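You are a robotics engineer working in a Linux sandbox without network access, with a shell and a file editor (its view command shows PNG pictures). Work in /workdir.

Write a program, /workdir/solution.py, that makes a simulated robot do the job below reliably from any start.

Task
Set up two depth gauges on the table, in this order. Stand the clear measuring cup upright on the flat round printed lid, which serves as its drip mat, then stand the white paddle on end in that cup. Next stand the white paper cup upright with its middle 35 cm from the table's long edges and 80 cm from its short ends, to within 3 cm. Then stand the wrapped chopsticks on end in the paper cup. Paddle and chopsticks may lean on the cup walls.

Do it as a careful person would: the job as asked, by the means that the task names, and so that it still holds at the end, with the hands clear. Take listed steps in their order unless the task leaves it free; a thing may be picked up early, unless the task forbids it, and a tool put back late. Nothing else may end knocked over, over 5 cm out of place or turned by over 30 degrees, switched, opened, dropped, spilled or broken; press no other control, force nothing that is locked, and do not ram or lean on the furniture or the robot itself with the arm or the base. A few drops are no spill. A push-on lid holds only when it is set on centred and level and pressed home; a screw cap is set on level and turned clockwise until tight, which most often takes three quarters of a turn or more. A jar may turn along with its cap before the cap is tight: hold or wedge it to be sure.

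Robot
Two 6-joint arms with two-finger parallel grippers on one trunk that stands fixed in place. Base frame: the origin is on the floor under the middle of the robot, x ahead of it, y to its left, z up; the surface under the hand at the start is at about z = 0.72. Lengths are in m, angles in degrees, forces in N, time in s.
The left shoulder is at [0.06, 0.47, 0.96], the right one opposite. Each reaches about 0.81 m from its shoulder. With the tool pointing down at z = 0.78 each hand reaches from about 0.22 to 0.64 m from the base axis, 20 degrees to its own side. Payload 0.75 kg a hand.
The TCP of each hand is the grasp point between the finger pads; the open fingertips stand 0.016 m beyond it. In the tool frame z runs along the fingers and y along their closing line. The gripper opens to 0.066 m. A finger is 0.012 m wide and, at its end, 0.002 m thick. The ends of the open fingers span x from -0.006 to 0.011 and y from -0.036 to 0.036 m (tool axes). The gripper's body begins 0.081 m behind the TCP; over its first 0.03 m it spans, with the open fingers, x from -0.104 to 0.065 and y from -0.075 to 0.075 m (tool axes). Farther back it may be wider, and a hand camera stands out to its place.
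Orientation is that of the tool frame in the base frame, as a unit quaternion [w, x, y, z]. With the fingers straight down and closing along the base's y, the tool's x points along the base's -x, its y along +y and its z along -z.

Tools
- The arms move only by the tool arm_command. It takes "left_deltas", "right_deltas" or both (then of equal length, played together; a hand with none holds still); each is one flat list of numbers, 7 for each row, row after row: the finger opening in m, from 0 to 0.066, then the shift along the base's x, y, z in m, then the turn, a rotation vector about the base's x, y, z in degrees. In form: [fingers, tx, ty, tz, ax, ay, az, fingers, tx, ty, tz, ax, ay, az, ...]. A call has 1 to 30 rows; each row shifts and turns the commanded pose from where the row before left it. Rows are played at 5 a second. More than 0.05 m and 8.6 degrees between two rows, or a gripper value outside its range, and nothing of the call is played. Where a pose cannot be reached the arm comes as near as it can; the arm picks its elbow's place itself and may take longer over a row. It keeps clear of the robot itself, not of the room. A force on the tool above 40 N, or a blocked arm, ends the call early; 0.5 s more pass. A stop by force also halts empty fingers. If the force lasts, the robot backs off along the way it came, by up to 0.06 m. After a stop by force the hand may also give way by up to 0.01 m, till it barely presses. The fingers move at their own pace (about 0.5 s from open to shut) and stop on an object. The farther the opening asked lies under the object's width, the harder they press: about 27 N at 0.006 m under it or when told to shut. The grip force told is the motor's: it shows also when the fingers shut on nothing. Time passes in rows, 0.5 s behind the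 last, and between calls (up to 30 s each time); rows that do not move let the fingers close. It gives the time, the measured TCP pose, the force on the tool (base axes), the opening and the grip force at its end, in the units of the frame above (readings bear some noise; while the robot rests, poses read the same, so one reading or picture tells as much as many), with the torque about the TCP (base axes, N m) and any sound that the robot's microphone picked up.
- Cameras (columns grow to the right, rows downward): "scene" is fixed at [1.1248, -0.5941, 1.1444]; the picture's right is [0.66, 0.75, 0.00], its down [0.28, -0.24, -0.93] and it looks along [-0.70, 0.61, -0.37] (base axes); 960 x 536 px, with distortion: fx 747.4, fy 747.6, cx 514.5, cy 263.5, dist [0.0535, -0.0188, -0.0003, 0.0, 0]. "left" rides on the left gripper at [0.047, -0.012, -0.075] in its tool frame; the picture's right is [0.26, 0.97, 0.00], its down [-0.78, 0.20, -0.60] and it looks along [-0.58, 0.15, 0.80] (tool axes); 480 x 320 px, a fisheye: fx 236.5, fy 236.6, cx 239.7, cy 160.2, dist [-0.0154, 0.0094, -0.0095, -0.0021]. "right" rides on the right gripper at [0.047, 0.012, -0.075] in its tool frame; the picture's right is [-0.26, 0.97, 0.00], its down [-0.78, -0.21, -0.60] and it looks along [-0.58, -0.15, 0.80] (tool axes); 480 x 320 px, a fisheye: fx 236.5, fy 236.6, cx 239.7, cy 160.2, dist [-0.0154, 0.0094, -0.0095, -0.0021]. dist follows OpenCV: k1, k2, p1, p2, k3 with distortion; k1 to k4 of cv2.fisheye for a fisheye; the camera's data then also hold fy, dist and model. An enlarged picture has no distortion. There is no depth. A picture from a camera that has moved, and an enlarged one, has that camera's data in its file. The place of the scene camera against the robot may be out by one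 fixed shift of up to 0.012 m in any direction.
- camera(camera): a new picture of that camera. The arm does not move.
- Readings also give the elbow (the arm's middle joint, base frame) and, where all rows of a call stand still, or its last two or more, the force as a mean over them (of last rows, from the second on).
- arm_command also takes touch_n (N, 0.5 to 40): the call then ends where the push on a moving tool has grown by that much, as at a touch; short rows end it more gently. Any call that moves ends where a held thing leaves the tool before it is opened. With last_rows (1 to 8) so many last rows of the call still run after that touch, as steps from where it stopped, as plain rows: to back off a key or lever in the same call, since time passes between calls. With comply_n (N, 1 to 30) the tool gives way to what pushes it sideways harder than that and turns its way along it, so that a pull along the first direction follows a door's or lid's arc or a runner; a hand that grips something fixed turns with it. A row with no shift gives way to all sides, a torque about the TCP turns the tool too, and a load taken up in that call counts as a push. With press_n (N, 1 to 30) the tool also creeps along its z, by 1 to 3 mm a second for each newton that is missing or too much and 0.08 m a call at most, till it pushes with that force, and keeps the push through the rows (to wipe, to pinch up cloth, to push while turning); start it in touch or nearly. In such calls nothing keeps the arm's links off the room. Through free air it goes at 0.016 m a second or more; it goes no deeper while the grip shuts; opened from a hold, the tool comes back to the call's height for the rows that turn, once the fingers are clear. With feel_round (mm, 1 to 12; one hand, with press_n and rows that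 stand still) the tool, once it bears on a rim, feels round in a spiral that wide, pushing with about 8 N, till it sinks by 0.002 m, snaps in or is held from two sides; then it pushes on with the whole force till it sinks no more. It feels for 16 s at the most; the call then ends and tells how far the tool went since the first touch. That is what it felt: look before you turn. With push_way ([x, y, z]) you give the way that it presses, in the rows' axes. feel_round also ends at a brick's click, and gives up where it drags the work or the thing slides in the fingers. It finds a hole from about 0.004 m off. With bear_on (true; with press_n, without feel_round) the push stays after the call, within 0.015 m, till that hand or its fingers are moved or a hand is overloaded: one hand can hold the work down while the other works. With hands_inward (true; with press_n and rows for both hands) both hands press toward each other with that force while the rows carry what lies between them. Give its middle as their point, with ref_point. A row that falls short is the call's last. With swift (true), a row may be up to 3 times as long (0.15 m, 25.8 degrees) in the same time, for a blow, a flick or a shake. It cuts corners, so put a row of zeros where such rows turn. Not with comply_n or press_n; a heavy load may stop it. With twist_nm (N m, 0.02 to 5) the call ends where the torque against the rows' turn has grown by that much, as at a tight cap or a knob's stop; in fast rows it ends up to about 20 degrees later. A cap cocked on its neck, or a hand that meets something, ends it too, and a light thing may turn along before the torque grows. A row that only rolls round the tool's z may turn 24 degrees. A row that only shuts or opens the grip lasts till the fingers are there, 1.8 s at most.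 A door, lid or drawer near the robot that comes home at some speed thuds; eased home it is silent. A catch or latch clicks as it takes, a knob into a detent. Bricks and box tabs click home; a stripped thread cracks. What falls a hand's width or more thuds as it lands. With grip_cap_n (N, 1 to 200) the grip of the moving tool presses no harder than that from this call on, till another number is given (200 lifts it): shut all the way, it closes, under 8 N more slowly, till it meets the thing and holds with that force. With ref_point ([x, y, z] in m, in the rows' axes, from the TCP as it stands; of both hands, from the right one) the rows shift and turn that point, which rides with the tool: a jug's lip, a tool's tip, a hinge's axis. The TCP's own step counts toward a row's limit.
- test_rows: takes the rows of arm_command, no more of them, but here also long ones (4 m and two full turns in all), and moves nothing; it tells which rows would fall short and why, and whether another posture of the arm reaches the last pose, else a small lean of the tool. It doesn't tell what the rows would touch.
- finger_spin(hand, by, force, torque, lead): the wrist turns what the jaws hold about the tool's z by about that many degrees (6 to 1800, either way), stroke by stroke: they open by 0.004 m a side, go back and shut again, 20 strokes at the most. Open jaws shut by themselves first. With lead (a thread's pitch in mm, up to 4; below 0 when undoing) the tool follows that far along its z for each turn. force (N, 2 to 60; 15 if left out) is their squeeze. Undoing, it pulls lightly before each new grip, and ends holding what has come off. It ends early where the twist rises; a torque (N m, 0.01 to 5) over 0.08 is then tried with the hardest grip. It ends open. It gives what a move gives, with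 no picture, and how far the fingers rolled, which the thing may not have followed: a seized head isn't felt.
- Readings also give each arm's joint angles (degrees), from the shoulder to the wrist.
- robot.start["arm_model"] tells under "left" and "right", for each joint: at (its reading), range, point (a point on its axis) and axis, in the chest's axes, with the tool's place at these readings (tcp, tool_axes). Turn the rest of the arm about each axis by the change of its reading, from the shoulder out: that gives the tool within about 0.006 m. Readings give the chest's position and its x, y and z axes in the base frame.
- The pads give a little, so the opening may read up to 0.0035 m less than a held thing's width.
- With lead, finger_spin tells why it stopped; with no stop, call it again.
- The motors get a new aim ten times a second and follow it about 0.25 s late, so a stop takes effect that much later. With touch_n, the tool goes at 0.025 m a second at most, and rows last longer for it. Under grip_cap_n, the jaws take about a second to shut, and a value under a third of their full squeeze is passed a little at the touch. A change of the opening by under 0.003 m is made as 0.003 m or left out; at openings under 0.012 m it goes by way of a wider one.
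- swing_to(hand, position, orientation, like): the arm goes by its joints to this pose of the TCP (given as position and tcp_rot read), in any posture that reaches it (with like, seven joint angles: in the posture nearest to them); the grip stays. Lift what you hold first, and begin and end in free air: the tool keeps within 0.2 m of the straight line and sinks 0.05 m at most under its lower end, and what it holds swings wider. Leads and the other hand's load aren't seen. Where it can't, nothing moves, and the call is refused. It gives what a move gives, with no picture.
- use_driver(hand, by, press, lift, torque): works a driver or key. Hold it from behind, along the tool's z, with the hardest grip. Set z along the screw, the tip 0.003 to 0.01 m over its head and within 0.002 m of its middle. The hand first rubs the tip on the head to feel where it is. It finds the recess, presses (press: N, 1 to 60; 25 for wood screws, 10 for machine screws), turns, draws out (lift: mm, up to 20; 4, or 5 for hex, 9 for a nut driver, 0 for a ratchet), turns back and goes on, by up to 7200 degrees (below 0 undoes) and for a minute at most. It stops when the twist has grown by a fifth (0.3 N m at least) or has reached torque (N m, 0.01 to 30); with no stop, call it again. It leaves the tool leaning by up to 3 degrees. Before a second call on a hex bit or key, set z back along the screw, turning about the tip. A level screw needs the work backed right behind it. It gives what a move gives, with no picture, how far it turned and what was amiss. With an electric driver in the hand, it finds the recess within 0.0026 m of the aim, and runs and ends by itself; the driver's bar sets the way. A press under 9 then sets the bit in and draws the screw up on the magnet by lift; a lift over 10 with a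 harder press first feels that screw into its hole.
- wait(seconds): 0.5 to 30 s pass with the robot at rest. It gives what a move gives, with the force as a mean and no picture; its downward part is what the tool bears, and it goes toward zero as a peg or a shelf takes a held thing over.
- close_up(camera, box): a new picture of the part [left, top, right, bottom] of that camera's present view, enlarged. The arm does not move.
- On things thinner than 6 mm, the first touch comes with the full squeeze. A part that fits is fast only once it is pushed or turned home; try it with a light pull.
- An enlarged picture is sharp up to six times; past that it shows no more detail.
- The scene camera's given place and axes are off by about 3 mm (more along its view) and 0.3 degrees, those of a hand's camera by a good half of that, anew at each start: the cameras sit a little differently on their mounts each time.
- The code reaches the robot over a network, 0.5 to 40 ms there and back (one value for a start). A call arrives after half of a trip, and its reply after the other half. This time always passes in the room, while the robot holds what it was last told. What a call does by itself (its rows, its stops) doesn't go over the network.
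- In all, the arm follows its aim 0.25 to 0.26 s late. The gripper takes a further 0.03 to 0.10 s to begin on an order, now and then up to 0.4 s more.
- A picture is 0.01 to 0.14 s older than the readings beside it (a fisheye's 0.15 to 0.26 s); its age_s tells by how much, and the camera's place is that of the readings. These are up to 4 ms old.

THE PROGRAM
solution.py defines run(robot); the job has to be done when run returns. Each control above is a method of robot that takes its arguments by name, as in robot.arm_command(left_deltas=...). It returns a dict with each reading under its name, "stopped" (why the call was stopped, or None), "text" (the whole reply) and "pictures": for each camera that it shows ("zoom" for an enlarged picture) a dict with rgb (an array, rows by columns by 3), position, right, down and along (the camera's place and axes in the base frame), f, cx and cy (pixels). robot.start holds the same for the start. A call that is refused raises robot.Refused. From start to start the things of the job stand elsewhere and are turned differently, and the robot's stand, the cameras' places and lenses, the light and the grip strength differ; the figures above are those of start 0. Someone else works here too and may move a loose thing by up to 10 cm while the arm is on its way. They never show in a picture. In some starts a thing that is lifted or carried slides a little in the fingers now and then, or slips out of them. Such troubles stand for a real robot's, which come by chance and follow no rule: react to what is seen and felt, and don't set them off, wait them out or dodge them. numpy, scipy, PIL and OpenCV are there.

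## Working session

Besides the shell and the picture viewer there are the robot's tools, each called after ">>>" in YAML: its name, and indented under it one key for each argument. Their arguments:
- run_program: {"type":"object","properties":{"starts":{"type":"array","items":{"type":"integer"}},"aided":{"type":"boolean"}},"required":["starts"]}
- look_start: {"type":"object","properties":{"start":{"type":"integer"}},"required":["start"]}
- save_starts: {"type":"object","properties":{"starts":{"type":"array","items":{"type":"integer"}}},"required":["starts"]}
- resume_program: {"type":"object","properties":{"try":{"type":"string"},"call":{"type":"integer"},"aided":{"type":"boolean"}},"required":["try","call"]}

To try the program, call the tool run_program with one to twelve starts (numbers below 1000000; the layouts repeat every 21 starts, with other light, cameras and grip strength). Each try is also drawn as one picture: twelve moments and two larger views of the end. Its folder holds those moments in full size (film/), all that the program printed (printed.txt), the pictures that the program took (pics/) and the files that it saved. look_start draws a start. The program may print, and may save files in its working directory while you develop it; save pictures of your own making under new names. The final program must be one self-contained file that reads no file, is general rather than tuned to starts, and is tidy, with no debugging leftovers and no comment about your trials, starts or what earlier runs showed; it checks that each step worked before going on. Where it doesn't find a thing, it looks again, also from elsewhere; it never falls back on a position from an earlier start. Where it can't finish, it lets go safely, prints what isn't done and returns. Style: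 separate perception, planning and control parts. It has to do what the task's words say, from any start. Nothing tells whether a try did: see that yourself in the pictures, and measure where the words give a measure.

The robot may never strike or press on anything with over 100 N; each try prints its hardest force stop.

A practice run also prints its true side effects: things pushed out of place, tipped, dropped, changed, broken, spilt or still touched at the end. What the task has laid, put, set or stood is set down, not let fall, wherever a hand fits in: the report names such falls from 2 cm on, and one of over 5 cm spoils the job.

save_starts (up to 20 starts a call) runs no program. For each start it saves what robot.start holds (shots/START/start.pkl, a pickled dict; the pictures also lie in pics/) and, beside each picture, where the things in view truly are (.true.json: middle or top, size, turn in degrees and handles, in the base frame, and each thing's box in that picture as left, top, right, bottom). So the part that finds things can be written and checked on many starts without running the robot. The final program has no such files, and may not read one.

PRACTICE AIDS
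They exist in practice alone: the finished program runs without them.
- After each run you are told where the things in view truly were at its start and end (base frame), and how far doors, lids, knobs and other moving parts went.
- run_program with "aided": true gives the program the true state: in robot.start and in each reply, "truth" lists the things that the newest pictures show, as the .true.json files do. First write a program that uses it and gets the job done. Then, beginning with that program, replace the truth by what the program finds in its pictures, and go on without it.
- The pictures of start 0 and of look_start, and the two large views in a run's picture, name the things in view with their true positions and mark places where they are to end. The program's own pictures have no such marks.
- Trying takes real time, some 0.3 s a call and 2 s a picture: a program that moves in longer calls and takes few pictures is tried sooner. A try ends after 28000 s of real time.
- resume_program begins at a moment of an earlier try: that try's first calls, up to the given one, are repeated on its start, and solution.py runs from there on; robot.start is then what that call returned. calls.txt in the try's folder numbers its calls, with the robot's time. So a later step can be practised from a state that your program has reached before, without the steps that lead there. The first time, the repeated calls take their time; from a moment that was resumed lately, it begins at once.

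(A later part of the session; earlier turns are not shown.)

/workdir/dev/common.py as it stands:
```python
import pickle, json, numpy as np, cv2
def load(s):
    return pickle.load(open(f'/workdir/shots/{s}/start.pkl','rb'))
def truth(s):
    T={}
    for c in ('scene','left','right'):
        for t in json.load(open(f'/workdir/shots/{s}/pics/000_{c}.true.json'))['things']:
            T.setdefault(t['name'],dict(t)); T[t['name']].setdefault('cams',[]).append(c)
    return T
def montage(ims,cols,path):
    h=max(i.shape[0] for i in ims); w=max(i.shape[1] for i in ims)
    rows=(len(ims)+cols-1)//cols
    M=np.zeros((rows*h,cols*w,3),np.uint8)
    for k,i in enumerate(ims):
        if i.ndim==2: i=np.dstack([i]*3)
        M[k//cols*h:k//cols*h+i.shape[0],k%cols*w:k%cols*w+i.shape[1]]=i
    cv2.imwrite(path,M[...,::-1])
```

```bash
cd /workdir; ls runs/003_start0 runs/003_start0/*/; head -c 9000 runs/003_start0/printed.txt | cut -c1-700 | grep -v chest; head -20 runs/003_start0/calls.txt | cut -c1-200
```

```text
runs/003_start0:
calls.txt
film
film.png
log.pkl
pics
printed.txt
solution.py

runs/003_start0/film/:
00_0s.png
01_0s.png
02_0s.png
03_5s.png
04_11s.png
05_11s.png
06_16s.png
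07_16s.png
08_22s.png
09_22s.png
10_22s.png
11_25s.png

runs/003_start0/pics/:
000_left.json
000_left.png
000_right.json
000_right.png
000_scene.json
000_scene.png
001_scene.json
001_scene.png
002_zoom.json
002_zoom.png
003_zoom.json
003_zoom.png
004_zoom.json
004_zoom.png
005_zoom.json
005_zoom.png
006_zoom.json
006_zoom.png
007_zoom.json
007_zoom.png
008_zoom.json
008_zoom.png
012_left.json
012_left.png
013_right.json
013_right.png
014_scene.json
014_scene.png
015_zoom.json
015_zoom.png
016_zoom.json
016_zoom.png
034_left.json
034_left.png
035_scene.json
035_scene.png
036_zoom.json
036_zoom.png
['Refused', 'start']
[{'name': 'measuring cup', 'centre': [0.588, -0.372, 0.765], 'size': [0.082, 0.078, 0.09], 'yaw': 52.0, 'tilt': 0, 'foot_top_z': [0.72, 0.81]}, {'name': 'moulded cup lid', 'centre': [0.499, -0.19, 0.722], 'size': [0.1, 0.098, 0.005], 'yaw': -179.0, 'tilt': 0, 'foot_top_z': [0.72, 0.725]}, {'name': 'mixing paddle', 'centre': [0.605, 0.312, 0.724], 'size': [0.22, 0.054, 0.008], 'yaw': -125.0, 'tilt': 0, 'foot_top_z': [0.72, 0.728]}, {'name': 'beaker', 'top': [0.588, -0.372, 0.724], 'size': [0.047, 0.047], 'yaw': 52.0}, {'name': 'paper cup', 'centre': [0.27, -0.278, 0.773], 'size': [0.094, 0.089, 0.105], 'yaw': 115.0, 'tilt': 0, 'foot_top_z': [0.72, 0.825]}, {'name': 'first drawing table', 'top
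--- camera {'camera': 'scene'} 1.4s {'scene': (536, 960, 3)}
taken dict_keys(['stopped', 'text', 'taken', 'truth', 'pictures']) [{'name': 'measuring cup', 'centre': [0.588, -0.372, 0.765], 'size': [0.082, 0.078, 0.09], 'yaw': 52.0, 'tilt': 0, 'foot_top_z': [0.72, 0.81]}, {'name': 'moulded cup lid', 'centre': [0.499, -0.19, 0.722], 'size': [0.1, 0.098, 0.005], 'yaw': -179.0, 'tilt': 0, 'foot_top_z': [0.72, 0.725]}, {'name': 'mixing paddle', 'centre': [0.605, 0.312, 0.724], 'size': [0.22, 0.054, 0.008], 'yaw': -125.0, 'tilt': 0, 'foot_top_z': [0.72, 0.728]}, {'name': 'beaker', 'top': [0.588, -0.372, 0.724], 'size': [0.047, 0.047], 'yaw': 52.0}, {'name': 'paper cup', 'centre': [0.27, -0.278, 0.773], 'size': [0.094, 0.089, 0.105], 'yaw': 115.0, 'tilt': 0,
--- close_up {'camera': 'scene', 'box': [227, 347, 360, 516]} 1.1s {'zoom': (538, 960, 3)}
{'position': array([ 1.1248, -0.5941,  1.1444]), 'right': array([0.6562, 0.7546, 0.    ]), 'down': array([ 0.2774, -0.2413, -0.93  ]), 'along': array([-0.7017,  0.6103, -0.3677]), 'f': 2395.6, 'cx': 1182.7, 'cy': -265.7, 'age_s': 0.086}
--- close_up {'camera': 'scene', 'box': [358, 330, 480, 409]} 1.0s {'zoom': (538, 960, 3)}
{'position': array([ 1.1248, -0.5941,  1.1444]), 'right': array([0.6562, 0.7546, 0.    ]), 'down': array([ 0.2774, -0.2413, -0.93  ]), 'along': array([-0.7017,  0.6103, -0.3677]), 'f': 5098.2, 'cx': 1129.8, 'cy': -452.7, 'age_s': 0.07}
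--- close_up {'camera': 'scene', 'box': [661, 259, 846, 310]} 0.9s {'zoom': (538, 960, 3)}
{'position': array([ 1.1248, -0.5941,  1.1444]), 'right': array([0.6562, 0.7546, 0.    ]), 'down': array([ 0.2774, -0.2413, -0.93  ]), 'along': array([-0.7017,  0.6103, -0.3677]), 'f': 3939.6, 'cx': -770.6, 'cy': 158.2, 'age_s': 0.074}
--- close_up {'camera': 'scene', 'box': [190, 217, 304, 351]} 1.0s {'zoom': (538, 960, 3)}
{'position': array([ 1.1248, -0.5941,  1.1444]), 'right': array([0.6562, 0.7546, 0.    ]), 'down': array([ 0.2774, -0.2413, -0.93  ]), 'along': array([-0.7017,  0.6103, -0.3677]), 'f': 3014.6, 'cx': 1550.7, 'cy': 186.4, 'age_s': 0.057}
--- close_up {'camera': 'scene', 'box': [457, 219, 551, 298]} 0.9s {'zoom': (538, 960, 3)}
{'position': array([ 1.1248, -0.5941,  1.1444]), 'right': array([0.6562, 0.7546, 0.    ]), 'down': array([ 0.2774, -0.2413, -0.93  ]), 'along': array([-0.7017,  0.6103, -0.3677]), 'f': 5087.4, 'cx': 551.6, 'cy': 302.5, 'age_s': 0.061}
6.81 times; it has an f, cx and cy of its own
--- close_up {'camera': 'right', 'box': [200, 130, 320, 240]} 0.7s {'zoom': (480, 480, 3)}
{'position': array([ 0.3313, -0.3267,  1.0996]), 'right': array([ 0.2552,  0.9668, -0.0073]), 'down': array([ 0.7793, -0.2012,  0.5934]), 'along': array([ 0.5722, -0.1571, -0.8049]), 'f': 878.8, 'cx': 154.9, 'cy': 137.5, 'age_s': 0.223}
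--- close_up {'camera': 'left', 'box': [0, 0, 480, 320]} 0.7s {'zoom': (480, 480, 3)}
{'position': array([0.2436, 0.0035, 1.1131]), 'right': array([-0.2548,  0.9669,  0.0129]), 'down': array([0.7794, 0.1975, 0.5945]), 'along': array([ 0.5722,  0.1616, -0.804 ]), 'f': 111.9, 'cx': 239.8, 'cy': 239.8, 'age_s': 0.209}
--- test_rows {} 0.3s {}
{'stopped': None, 'text': 'left hand would fall short: row 1 (row 1: the arm is stretched; short by 0.444 m and 0.0 degrees; no clear posture reaches the last pose from here)', 'left hand would fall short': 'row 1 (row 1: the arm is stretched; short by 0.444 m and 0.0 degrees; no clear posture reaches the last pose from here)', 'truth': [{'name': 'measuring cup', 'centre': [0.588, -0.372, 0.765], 'size': [0.082, 0.078, 0.09], 'yaw': 52.0, 'tilt': 0, 'foot_top_z': [0.72, 0.81]}, {'name': 'moulded cup lid', 'centre': [0.499, -0.19, 0.722], 'size': [0.1, 0.098, 0.005], 'yaw': -179.0, 'tilt': 0, 'foot_top_z': [0.72, 0.725]}, {'name': 'mixing paddle', 'centre': [0.605, 0.312, 0.724], 'size': [0.2
--- arm_command {} 5.1s {}
t: 3.1
left_position: [0.5019, 0.3151, 0.8634]
left_tcp_rot: [-0.009, 0.0, 1.0, -0.001]
left_contact_force: [-14.6, 5.4, 1.4]
left_moment: [0.08, 0.3, 0.05]
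left_gripper_width: 0.04
left_grip_force: 0.1
left_joint angles: [19.1, 29.6, 0.0, 85.7, 0.5, 65.6, 18.9]
left_elbow: [0.249, 0.404, 1.191]
right_position: [0.4907, -0.3415, 0.8858]
right_tcp_rot: [-0.003, -0.001, 1.0, -0.002]
right_contact_force: [-13.9, -3.7, 1.6]
right_moment: [-0.12, 0.34, 0.01]
right_gripper_width: 0.04
right_grip_force: 0.0
right_joint angles: [16.7, 24.3, 0.0, 90.0, -0.1, 66.2, 16.6]
right_elbow: [0.23, -0.419, 1.209]
left joints allow a turn about the tool's z of: [190.0, -150.0]
right joints allow a turn about the tool's z of: [150.0, -190.0]
--- wait {'seconds': 1} 3.1s {}
t: 4.6
left_position: [0.5025, 0.3156, 0.8625]
left_tcp_rot: [-0.008, 0.0, 1.0, -0.001]
left_contact_force: [-15.8, 4.7, 1.4]
left_mean force: [-15.37, 4.5, 1.44]
left_moment: [0.1, 0.31, 0.02]
left_gripper_width: 0.04
left_grip_force: 0.0
left_joint angles: [19.1, 29.8, 0.0, 85.6, 0.5, 65.5, 18.8]
left_elbow: [0.2499, 0.4049, 1.1911]
right_position: [0.4912, -0.3414, 0.8856]
right_tcp_rot: [-0.003, -0.001, 1.0, -0.002]
right_contact_force: [-14.5, -3.3, 1.2]
right_mean force: [-14.81, -3.68, 1.6]
right_moment: [-0.18, 0.35, -0.02]
right_gripper_width: 0.04
right_grip_force: 0.0
right_joint angles: [16.7, 24.4, 0.0, 89.9, -0.1, 66.2, 16.5]
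right_elbow: [0.231, -0.4191, 1.209]
--- camera {'camera': 'left'} 0.8s {'left': (320, 480, 3)}
--- camera {'camera': 'right'} 0.6s {'right': (320, 480, 3)}
--- camera {'camera': 'scene'} 1.0s {'scene': (536, 960, 3)}
--- close_up {'camera': 'left', 'box': [80, 0, 400, 320]} 0.7s {'zoom': (480, 480, 3)}
--- close_up {'camera': 'right', 'box': [80, 0, 400, 320]} 0.7s {'zoom': (480, 480, 3)}
--- arm_command {} 7.4s {}
t: 7.3
left_position: [0.5076, 0.3168, 0.7673]
left_tcp_rot: [-0.003, 0.0, 1.0, -0.002]
left_contact_force: [4.3, -1.5, 5.2]
left_moment: [0.12, 0.33, 0.05]
left_grippe
1 0.1 s camera
2 0.2 s close_up
3 0.2 s close_up
4 0.3 s close_up
5 0.3 s close_up
6 0.4 s close_up
7 0.5 s close_up
8 0.5 s close_up
9 0.5 s test_rows
10 3.1 s arm_command
11 4.6 s wait
12 4.6 s camera
13 4.6 s camera
14 4.7 s camera
15 4.7 s close_up
16 4.8 s close_up
17 7.3 s arm_command
18 8.4 s arm_command
19 9.6 s arm_command
20 10.7 s arm_command
```

```bash
cd /workdir/dev; python3 -c "
from common import *
P='/workdir/runs/003_start0/pics/'
rd=lambda n: cv2.imread(P+n+'.png')[...,::-1]
montage([rd(n) for n in ['002_zoom','003_zoom','004_zoom','005_zoom','006_zoom','036_zoom']],2,'a.png')
montage([rd(n) for n in ['000_left','000_right','012_left','013_right','034_left','007_zoom','015_zoom','016_zoom']],4,'b.png')
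"
```

```text
(no output)
```

View /workdir/dev/a.png

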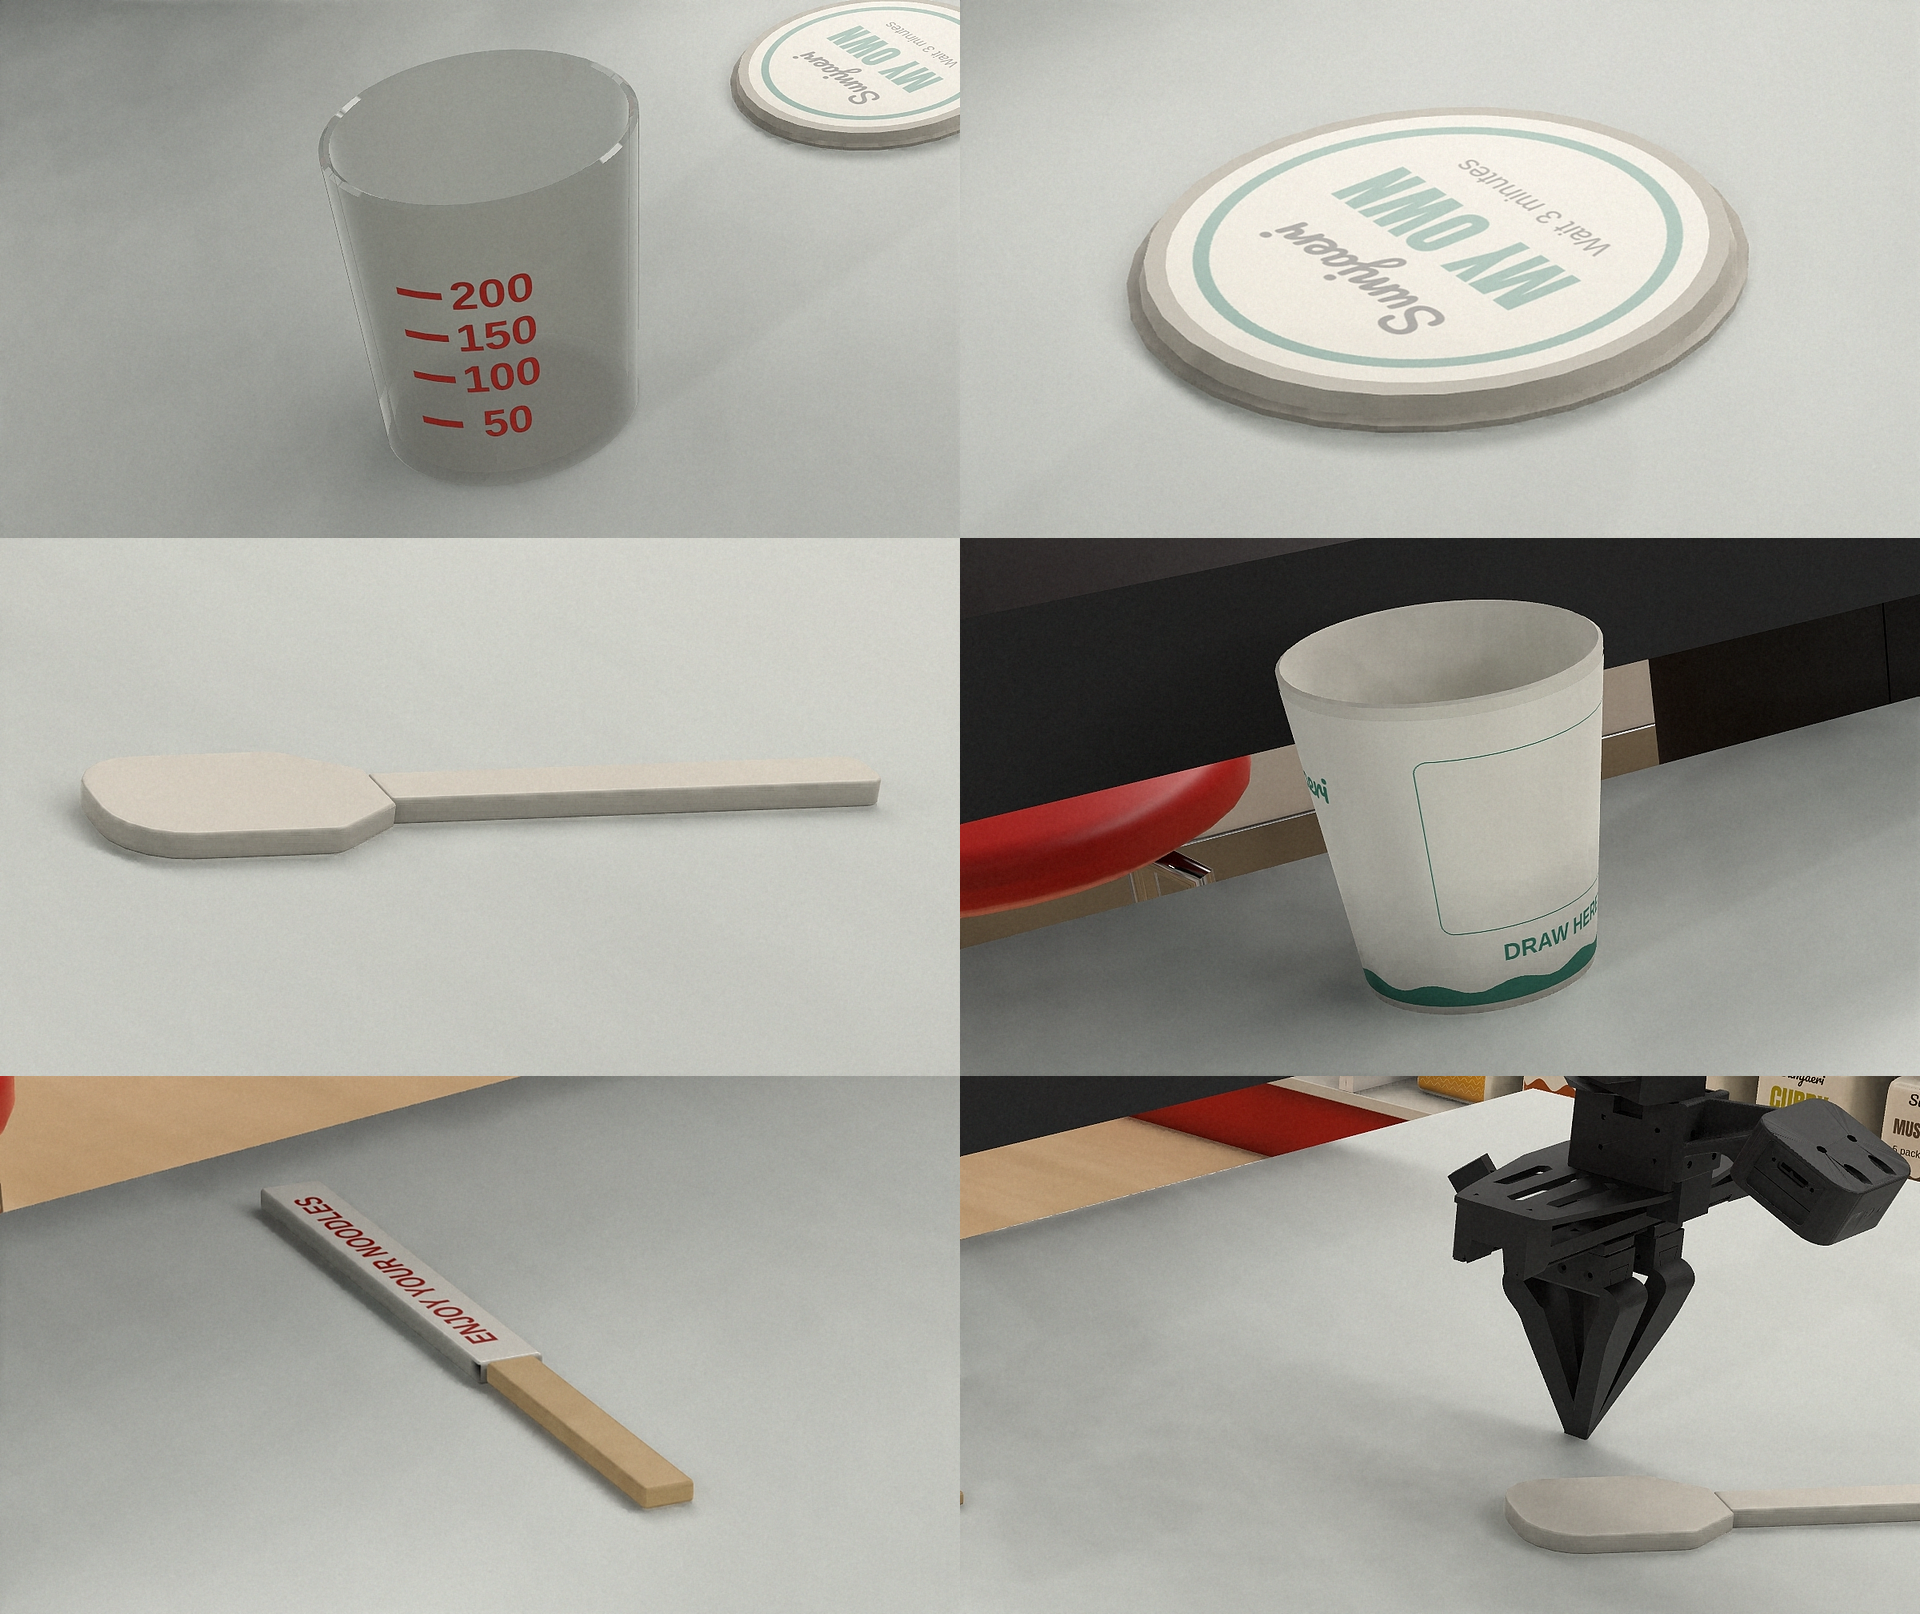

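View /workdir/dev/b.png

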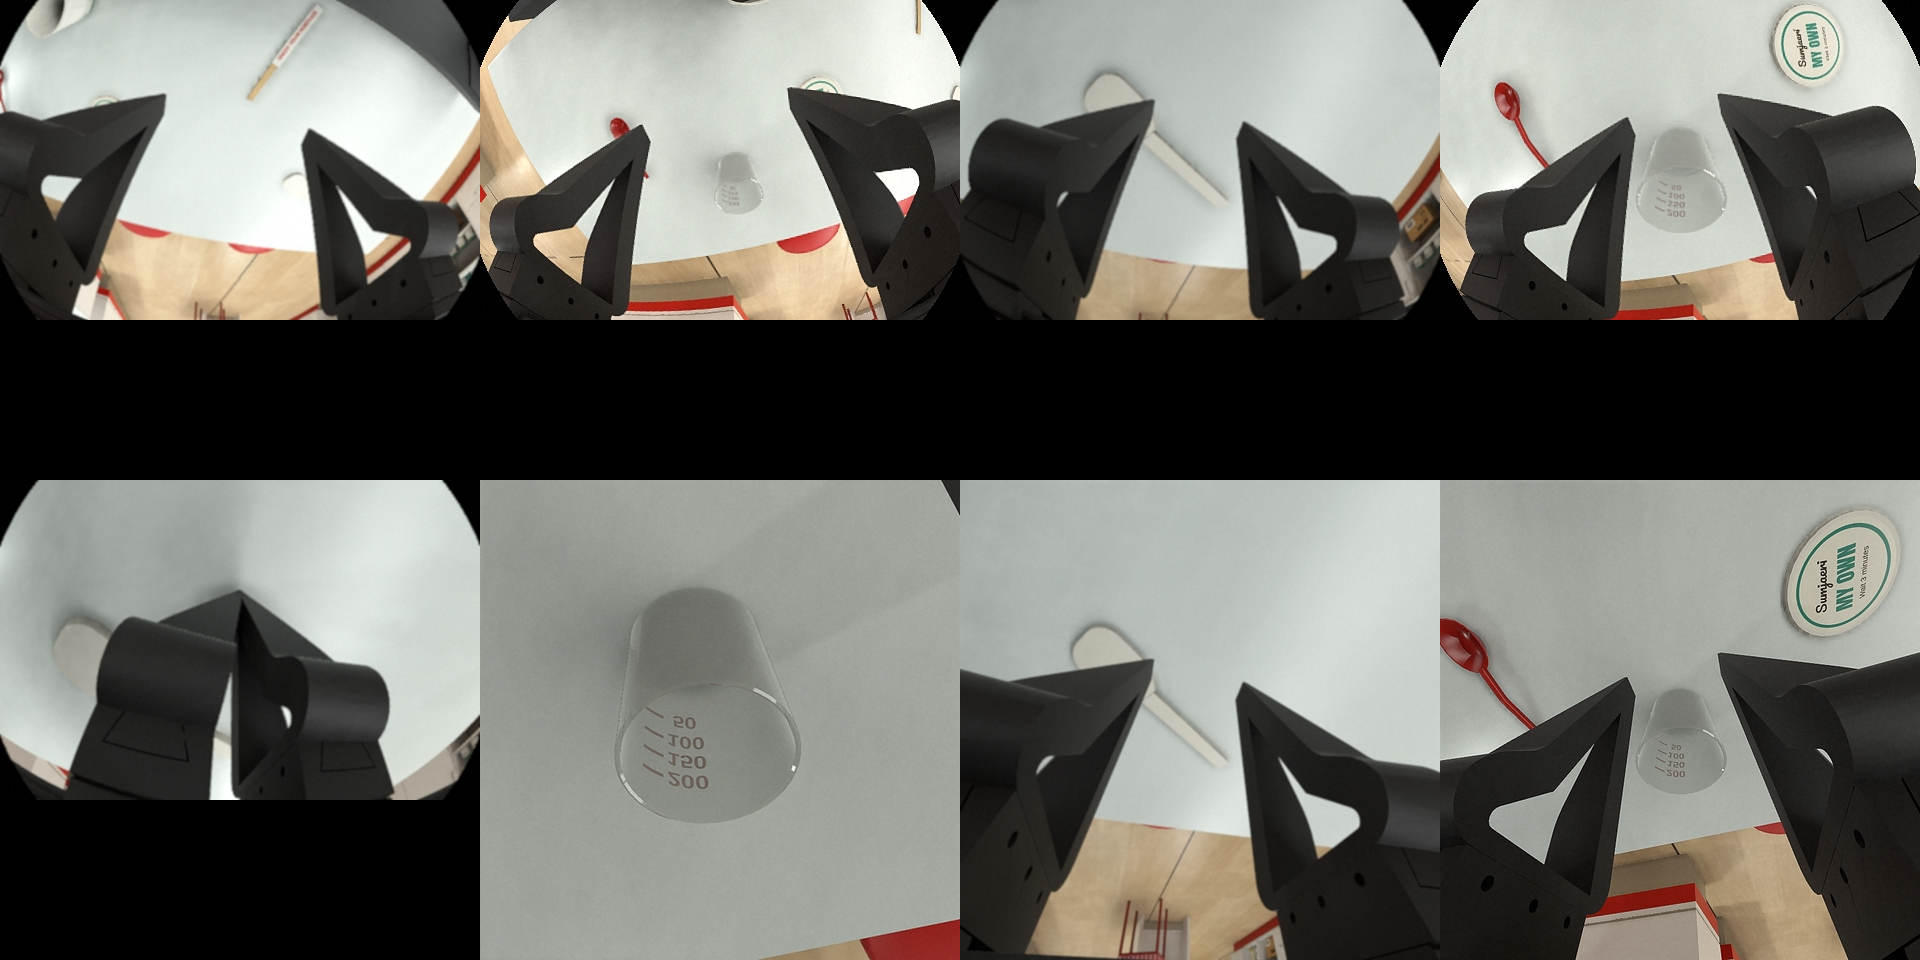

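```bash
cd /workdir/dev; cat > geo.py <<'EOF'
import numpy as np, cv2
from scipy.spatial.transform import Rotation as Rot
class Cam:
    def __init__(s,p):
        s.rgb=p.get('rgb'); s.pos=np.array(p['position'],float)
        R=np.array([p['right'],p['down'],p['along']],float).T
        u,_,vt=np.linalg.svd(R); s.R=u@vt
        s.f=np.array([p['f'],p.get('fy',p['f'])]); s.c=np.array([p['cx'],p['cy']])
        s.model=p.get('model'); s.k=np.array(p.get('dist',[0]*5),float)
    def project(s,P,pos=None,R=None):
        pos=s.pos if pos is None else pos; R=s.R if R is None else R
        q=(np.asarray(P)-pos)@R; k=s.k
        if s.model=='fisheye':
            r=np.hypot(q[...,0],q[...,1])+1e-12; t=np.arctan2(r,q[...,2]); t2=t*t
            d=t*(1+t2*(k[0]+t2*(k[1]+t2*(k[2]+t2*k[3]))))
            m=q[...,:2]*(d/r)[...,None]
        else:
            m=q[...,:2]/q[...,2:]
            if s.model=='radial':
                x,y=m[...,0],m[...,1]; r2=x*x+y*y; g=1+r2*(k[0]+r2*(k[1]+r2*k[4]))
                m=np.stack([x*g+2*k[2]*x*y+k[3]*(r2+2*x*x),y*g+k[2]*(r2+2*y*y)+2*k[3]*x*y],-1)
        return m*s.f+s.c
def rectify(cam,c,yaw,z,w,h,res):
    u=(np.arange(int(w/res))+.5)*res-w/2; v=(np.arange(int(h/res))+.5)*res-h/2
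    U,V=np.meshgrid(u,-v); cs,sn=np.cos(yaw),np.sin(yaw)
    P=np.stack([c[0]+cs*U-sn*V,c[1]+sn*U+cs*V,np.full_like(U,z)],-1)
    m=cam.project(P).astype(np.float32)
    return cv2.remap(cam.rgb,m[...,0],m[...,1],cv2.INTER_CUBIC)
EOF
python3 -c "
from common import *; from geo import *
from scipy.optimize import least_squares
import itertools
np.set_printoptions(precision=2,suppress=True,linewidth=200)
for s in range(0,12):
  d=load(s)
  for c in ('scene','left','right'):
    cam=Cam(d['pictures'][c]); th=[t for t in json.load(open(f'../shots/{s}/pics/000_{c}.true.json'))['things'] if 'box' in t]
    def res(x):
        out=[]
        for t in th:
            C=np.array(list(itertools.product([-.5,.5],repeat=3)))*t['size']
            cen=np.array(t['centre']); cen[2]=np.mean(t['foot_top_z'])
            P=Rot.from_euler('z',t['yaw'],degrees=True).apply(C)+cen
            m=cam.project(P,cam.pos+x[:3]/1000,Rot.from_rotvec(x[3:],degrees=True).as_matrix()@cam.R)
            out+=list(np.r_[m.min(0),m.max(0)]-t['box'])
        return np.array(out)
    if s==0: print([t['name'] for t in th]);print(res(np.zeros(6)).reshape(-1,4))
"

```

```text
['measuring cup', 'moulded cup lid', 'mixing paddle', 'paper cup', 'wrapped chopsticks', 'soup spoon']
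[[ -9.94   5.48  14.47  11.18]
 [-14.51  -4.43  17.46  13.57]
 [ -2.86  -3.53   8.23   1.67]
 [-15.51   1.26  22.69  14.94]
 [  1.28   2.63  -0.18   2.33]
 [ -2.9    1.55  26.12  23.3 ]]
['moulded cup lid', 'mixing paddle', 'paper cup', 'wrapped chopsticks', 'soup spoon']
[[  2.21   6.63  14.15  43.01]
 [  5.15  -0.34  32.27  20.  ]
 [ 15.11  29.46 -12.16  -1.32]
 [  5.9    5.53 -10.58   0.63]
 [  9.49  18.36  -2.26  11.18]]
['measuring cup', 'moulded cup lid', 'mixing paddle', 'paper cup', 'wrapped chopsticks', 'soup spoon']
[[-11.49 -23.6    3.42 -10.63]
 [ -6.82 -11.06   3.57  28.12]
 [  4.6    2.03  13.99  27.89]
 [-11.54 -25.4   14.33  -3.57]
 [ 56.85  19.7  -35.23 -26.88]
 [ -6.35 -22.77   3.1  -14.27]]
```

```bash
cd /workdir/dev; python3 -c "
from common import *; from geo import *
log=pickle.load(open('../runs/003_start0/log.pkl','rb'))
Z=[Cam(r['pictures']['zoom']) for n,k,r in log if n=='close_up']
def grid(im,res):
    im=np.clip((im.astype(float)-im.mean())*2.5+150,0,255).astype(np.uint8)
    h,w=im.shape[:2]
    for i in range(-20,21):
        x=int(round(w/2+i*0.01/res-.5)); y=int(round(h/2+i*0.01/res-.5))
        for j in range(-20,21):
            cv2.circle(im,(x,int(round(h/2+j*0.01/res-.5))),2 if (i%5==0 and j%5==0) else 1,(0,0,255),-1)
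    return im
res=0.00025
ims=[grid(rectify(Z[2],[0.605,0.312],np.radians(-125),0.728,0.28,0.1,res),res),grid(rectify(Z[4],[0.293,0.104],np.radians(164),0.725,0.28,0.1,res),res)]
for s in (9,18):
  T=truth(s); c=Cam(load(s)['pictures']['scene'])
  for n,z in (('mixing paddle',.728),('wrapped chopsticks',.725)):
    ims.append(grid(rectify(c,T[n]['centre'],np.radians(T[n]['yaw']),z,0.28,0.1,res),res))
montage(ims,2,'a.png')
cv2.imwrite('b.png',grid(rectify(Z[1],[0.499,-0.19],np.radians(-179),0.725,0.16,0.16,res),res)[...,::-1])
"
```

```text
(no output)
```

View /workdir/dev/a.png

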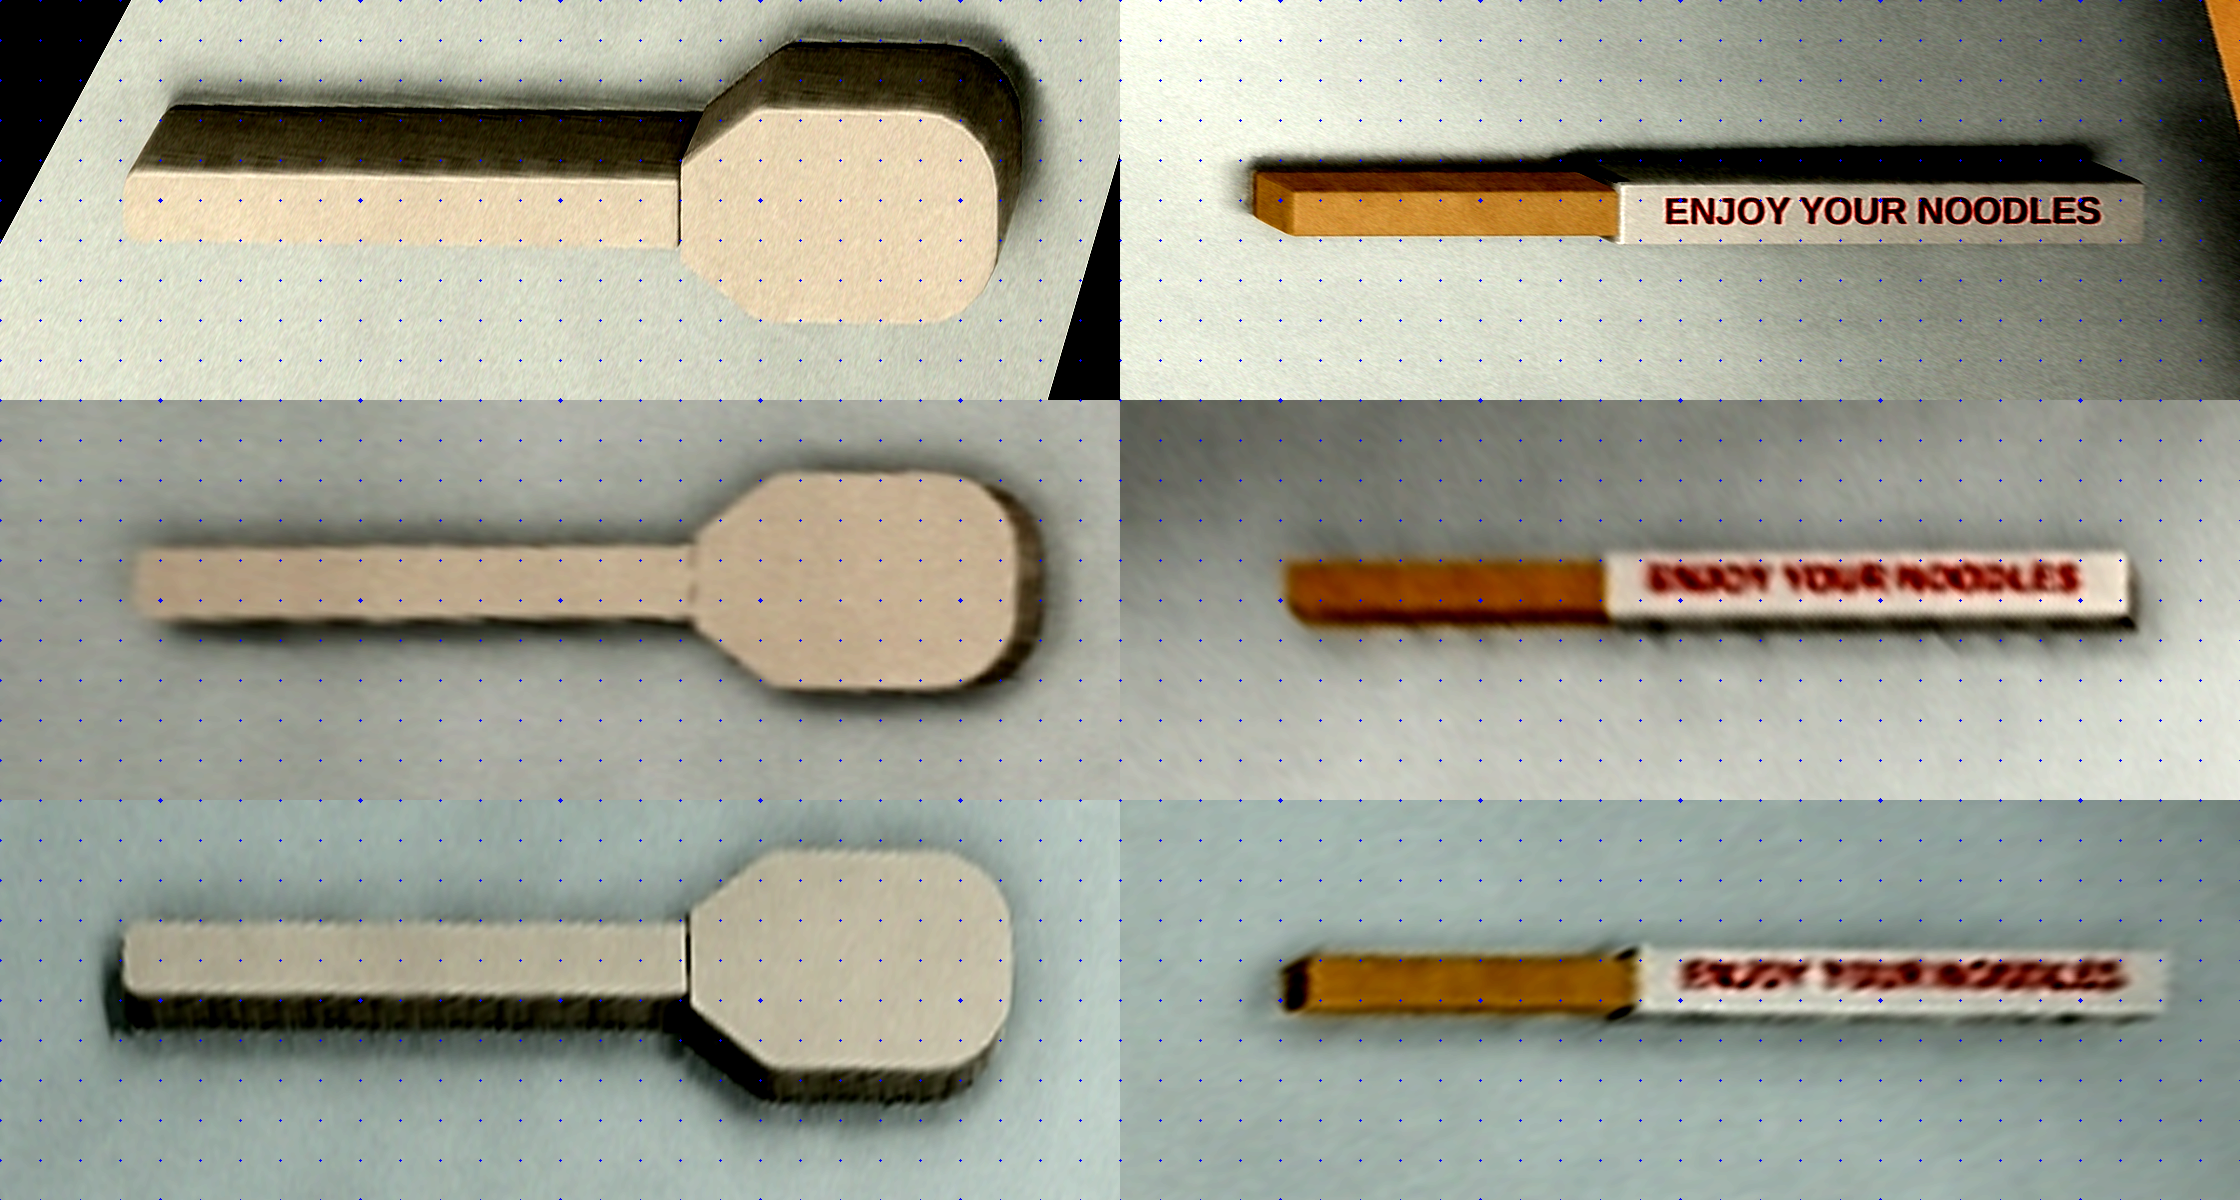

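View /workdir/dev/b.png

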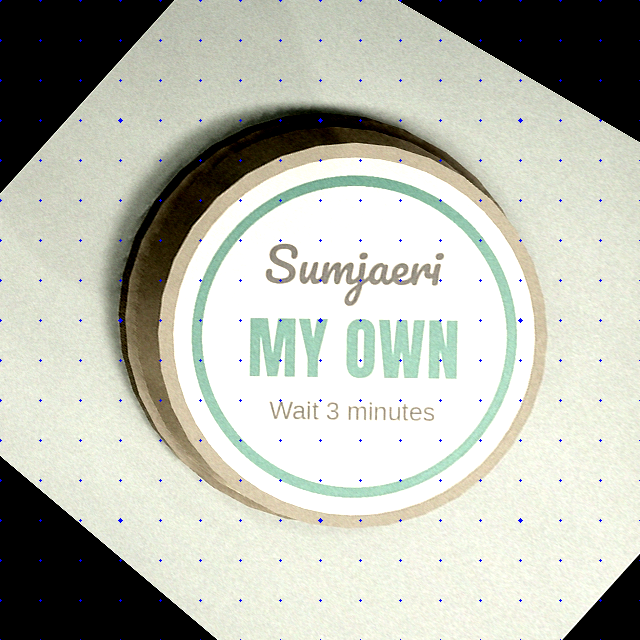

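```bash
cd /workdir/dev; cat > kin.py <<'EOF'
import numpy as np
from scipy.spatial.transform import Rotation as Rot
def rz(a):
    c,s=np.cos(a),np.sin(a); return np.array([[c,-s,0],[s,c,0],[0,0,1.]])
def ry(a):
    c,s=np.cos(a),np.sin(a); return np.array([[c,0,s],[0,1.,0],[-s,0,c]])
class Kin:
    def __init__(s,start,side):
        m=start['arm_model'][side]; U=[0,1,3,4,5,6]
        P=np.array(m['point']); s.base=P[1]+start['chest position']
        g=np.sign(m['axis'][0][2]); s.sign=np.array([g,1,1,g,1,g])
        s.l1=np.linalg.norm(P[3]-P[1]); s.l2=np.linalg.norm(P[5]-P[3]); s.l3=np.linalg.norm(np.array(m['tcp'])-P[5])
        e=P[3]-P[1]; q=s.read(m['at'])
        s.crank=np.arctan2(e[0]*np.cos(q[0])+e[1]*np.sin(q[0]),e[2])-q[1]
        s.lim=np.radians(np.array(m['range'])[U])
    def read(s,a): return np.radians(np.array(a)[[0,1,3,4,5,6]])*s.sign
    def fk(s,q):
        A=rz(q[0]); e=s.base+A@ry(q[1]+s.crank)[:,2]*s.l1; B=A@ry(q[1]+q[2]); w=e+B[:,2]*s.l2
        R=B@rz(q[3])@ry(q[4])@rz(q[5]); return w+R[:,2]*s.l3,R
    def ik(s,p,R):
        w=p-R[:,2]*s.l3-s.base; d=np.linalg.norm(w)
        c=(d*d-s.l1**2-s.l2**2)/(2*s.l1*s.l2)
        if abs(c)>1: return None
        b=np.arccos(c); a=np.arctan2(np.hypot(w[0],w[1]),w[2])-np.arctan2(s.l2*np.sin(b),s.l1+s.l2*c)
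        q0=np.arctan2(w[1],w[0]); W=(rz(q0)@ry(a+b)).T@R
        return np.array([q0,a-s.crank,b+s.crank,np.arctan2(W[1,2],W[0,2]),np.arccos(np.clip(W[2,2],-1,1)),np.arctan2(W[2,1],-W[2,0])])
    def jac(s,q):
        p,R=s.fk(q); J=np.zeros((6,6))
        for j in range(6):
            d=np.zeros(6); d[j]=1e-6; p2,R2=s.fk(q+d); J[:3,j]=(p2-p)/1e-6; J[3:,j]=Rot.from_matrix(R2@R.T).as_rotvec()/1e-6
        return J
def pose_of(r,side):
    w,x,y,z=r[side+'_tcp_rot']; return np.array(r[side+'_position']),Rot.from_quat([x,y,z,w]).as_matrix()
EOF
python3 -c "
from common import *; from kin import *
np.set_printoptions(precision=2,suppress=True,linewidth=200)
log=pickle.load(open('../runs/003_start0/log.pkl','rb'))
for side in ('left','right'):
  k=Kin(log[0][2],side); print(k.l1,k.l2,k.l3,np.degrees(k.crank),k.base)
  cp,cR=pose_of(log[0][2],side)
  for n,kw,r in log:
    if side+'_position' not in r: continue
    if n=='arm_command' and side+'_deltas' not in kw: continue
    if side+'_deltas' in kw: cp=cp+np.reshape(kw[side+'_deltas'],(-1,7))[:,1:4].sum(0)
    q=k.read(r[side+'_joint angles']); p,R=k.fk(q); p2,R2=pose_of(r,side)
    F=np.r_[r[side+'_contact_force'],r[side+'_moment']]
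    print((p-p2)*1000,np.degrees(Rot.from_matrix(R@R2.T).as_rotvec()),'lag',np.degrees(k.ik(cp,cR)-q),'tau',-k.jac(q).T@F)
"
cat > exp1.py <<'EOF'
import pickle, time
def run(robot):
    log=[('start',{},robot.start,None)]
    rng=np.random.default_rng(1)
    K={s:Kin(robot.start,s) for s in ('left','right')}
    cmd={s:pose_of(robot.start,s) for s in K}
    def call(name,**kw):
        r=getattr(robot,name)(**kw); log.append((name,kw,r,dict(cmd)))
        if r['stopped']: print('STOP',r['text'])
        return r
    def go(side,q1,op,n=None,**kw):
        k=K[side]; q0=k.ik(*cmd[side])
        p1,R1=k.fk(q1)
        n=n or int(max(np.linalg.norm(p1-cmd[side][0])/0.025,np.abs(q1-q0).sum()/np.radians(8),2))+1
        rows=[]
        for i in range(1,n+1):
            p,R=k.fk(q0+(q1-q0)*i/n)
            rows.append([op,*(p-cmd[side][0]),*np.degrees(Rot.from_matrix(R@cmd[side][1].T).as_rotvec())]); cmd[side]=(p,R)
        rows.append([op,0,0,0,0,0,0])
        for i in range(0,len(rows),30):
            r=call('arm_command',**{side+'_deltas':[float(v) for row in rows[i:i+30] for v in row]},**kw)
        return r
    for s in K:
        p,R=cmd[s]; x,y,z,w=Rot.from_matrix(R).as_quat()
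        r=call('swing_to',hand=s,position=list(p),orientation=[w,x,y,z]); print(r['text'])
    T={t['name']:t for t in robot.start['truth']}
    t=T['mixing paddle']; a=rz(np.radians(t['yaw']))[:,0]
    g=np.array(t['centre'])-0.0*a; g[2]=0.736
    k=K['left']; best=None
    for sg in (1,-1):
        for tilt in (0,15,-15,30,-30):
            z=np.array([0,0,-1.])*np.cos(np.radians(tilt))+a*np.sin(np.radians(tilt)); y=sg*np.cross([0,0,1],a); R=np.array([np.cross(y,z),y,z]).T
            q=k.ik(g,R); q2=k.ik(g+[0,0,.08],R)
            if q is not None and q2 is not None:
                c=abs(tilt)+abs(np.degrees(q[5]))*0.1
                if best is None or c<best[0]: best=(c,R)
    R=best[1]
    go('left',k.ik(g+[0,0,.08],R),0.05); call('camera',camera='left')
    go('left',k.ik(g+[0,0,.02],R),0.05); call('camera',camera='left')
    r=go('left',k.ik(g+[0,0,-.014],R),0.05,n=5); call('camera',camera='left'); print(r['text'])
    r=call('arm_command',left_deltas=[0.0,0,0,0,0,0,0]); print(r['text']); call('camera',camera='left')
    r=go('left',k.ik(g+[0,0,.08],R),0.0); call('camera',camera='left')
    q=np.radians([-40,25,80,0,70,0])
    r=go('left',q,0.0)
    lo=np.radians([-75,0,45,-100,20,-165]); hi=np.radians([-10,55,120,100,100,165])
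    for i in range(36):
        while True:
            qn=np.clip(q+rng.normal(size=6)*np.radians([12,12,18,35,22,50]),lo,hi)
            ok=True
            for u in (0.33,0.66,1):
                p,R=k.fk(q+(qn-q)*u); ok&=0.88<p[2]<1.1 and p[0]>0.38 and p[1]>-0.05 and R[2,2]<0
            if ok: break
        q=qn; r=go('left',q,0.0); r=call('camera',camera='left')
    pickle.dump(log,open('log.pkl','wb'))
EOF
cat kin.py exp1.py > ../solution.py
```

```text
0.3058604910739535 0.2999942832788652 0.19982667489602082 11.23737416581566 [0.06 0.47 0.96]
[-0.28 -0.17  0.03] [ 0.    0.06 -0.1 ] lag [ 0.02 -0.04  0.08  0.06 -0.07 -0.07] tau [-0.08  0.35  0.34 -0.02  0.11 -0.01]
[-0.1   0.33  0.1 ] [-0.02 -0.03  0.01] lag [-0.04  1.5  -1.43  1.21 -0.37 -0.54] tau [-0.18 -1.16 -5.04 -0.03 -3.42  0.05]
[-0.15 -0.36 -0.17] [-0.02  0.08 -0.09] lag [-0.04  1.3  -1.33  1.21 -0.27 -0.64] tau [ 0.35 -1.28 -5.36  0.14 -3.62  0.02]
[0.27 0.54 0.2 ] [-0.01 -0.05  0.05] lag [-0.44  1.63 -0.95  1.22 -0.29 -1.15] tau [-0.04  2.99  2.63  0.04  0.56  0.05]
[-0.01  0.34  0.21] [-0.   -0.05  0.05] lag [-0.44  1.69 -1.06  1.22 -0.24 -1.15] tau [ 0.48  2.97  2.43  0.18  0.43 -0.01]
[-0.12  0.56 -0.39] [0.11 0.06 0.05] lag [-0.44  1.76 -1.37  1.23  0.   -1.16] tau [0.2  2.89 2.53 0.13 0.53 0.04]
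[-0.39  0.09 -0.49] [ 0.06  0.02 -0.05] lag [-0.44  1.73 -1.39  1.23 -0.15 -1.27] tau [ 0.6   2.47  1.1   0.2  -0.27  0.03]
[-0.19  0.13  0.19] [ 0.01 -0.02 -0.04] lag [-0.44  1.6  -1.42  1.24 -0.2  -1.27] tau [ 0.63  1.01 -1.23  0.19 -1.41  0.01]
[ 0.01 -0.16  0.31] [-0.02 -0.   -0.04] lag [-0.44  1.68 -1.45  1.24 -0.14 -1.28] tau [ 0.06  1.11 -1.22  0.1  -1.34  0.05]
[-0.15 -0.14 -0.06] [-0.02  0.11 -0.04] lag [-0.44  1.75 -1.48  1.25 -0.18 -1.29] tau [-0.04  1.35 -0.42 -0.03 -0.93 -0.01]
[-0.49  0.32 -0.38] [ 0.02  0.09 -0.04] lag [-0.44  1.63 -1.53  1.25 -0.12 -1.29] tau [ 0.35  1.42 -0.89  0.14 -1.3   0.01]
[ 0.06 -0.06  0.14] [-0.01 -0.   -0.04] lag [-0.44  1.72 -1.57  1.25 -0.05 -1.3 ] tau [ 0.17  1.27 -0.65  0.07 -1.07  0.02]
[ 0.03  0.03 -0.17] [ 0.05  0.07 -0.04] lag [-0.44  1.6  -1.63  1.26 -0.09 -1.31] tau [ 0.16  0.14 -2.58  0.07 -1.94  0.02]
[-0.17 -0.07  0.4 ] [ 0.02  0.09 -0.03] lag [-0.44  1.89 -1.69  1.26 -0.21 -1.31] tau [ 0.2   1.79 -1.55  0.1  -1.81  0.02]
[-0.17 -0.07  0.5 ] [ 0.02  0.09 -0.03] lag [-0.44  2.28 -1.75  1.27 -0.54 -1.32] tau [-0.05  2.7  -2.21  0.03 -2.61  0.04]
[-0.31 -0.16 -0.22] [ 0.02  0.09 -0.03] lag [-0.44  2.58 -1.82  1.27 -0.76 -1.33] tau [ 0.39  4.19 -1.34  0.24 -2.55  0.07]
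[-0.41 -0.16 -0.12] [ 0.02  0.09 -0.03] lag [-0.44  2.97 -1.9   1.28 -1.08 -1.33] tau [-0.43  5.88 -1.68 -0.07 -3.36  0.06]
[-0.29  0.2  -0.56] [ 0.02  0.11 -0.09] lag [-0.44 -0.92 -1.26  1.15 -0.14 -1.12] tau [ 0.07 -3.81 -2.36  0.06  0.    0.02]
0.30586956370322305 0.30004283027594575 0.1997065096585487 11.221940929890923 [ 0.06 -0.47  0.96]
[ 0.07 -0.19  0.43] [ 0.1  -0.01 -0.  ] lag [ 0.09  0.04  0.03 -0.09 -0.03  0.09] tau [ 0.18  0.06  0.06  0.08 -0.   -0.03]
[-0.13  0.44  0.07] [-0.    0.11  0.03] lag [-0.05  1.2  -1.74 -0.15  0.47  0.04] tau [-0.21 -0.71 -4.57 -0.06 -3.23  0.01]
[-0.22  0.47 -0.04] [-0.    0.11  0.13] lag [-0.05  1.1  -1.64 -0.15  0.47  0.14] tau [-0.43 -0.95 -4.86 -0.13 -3.35 -0.02]
```

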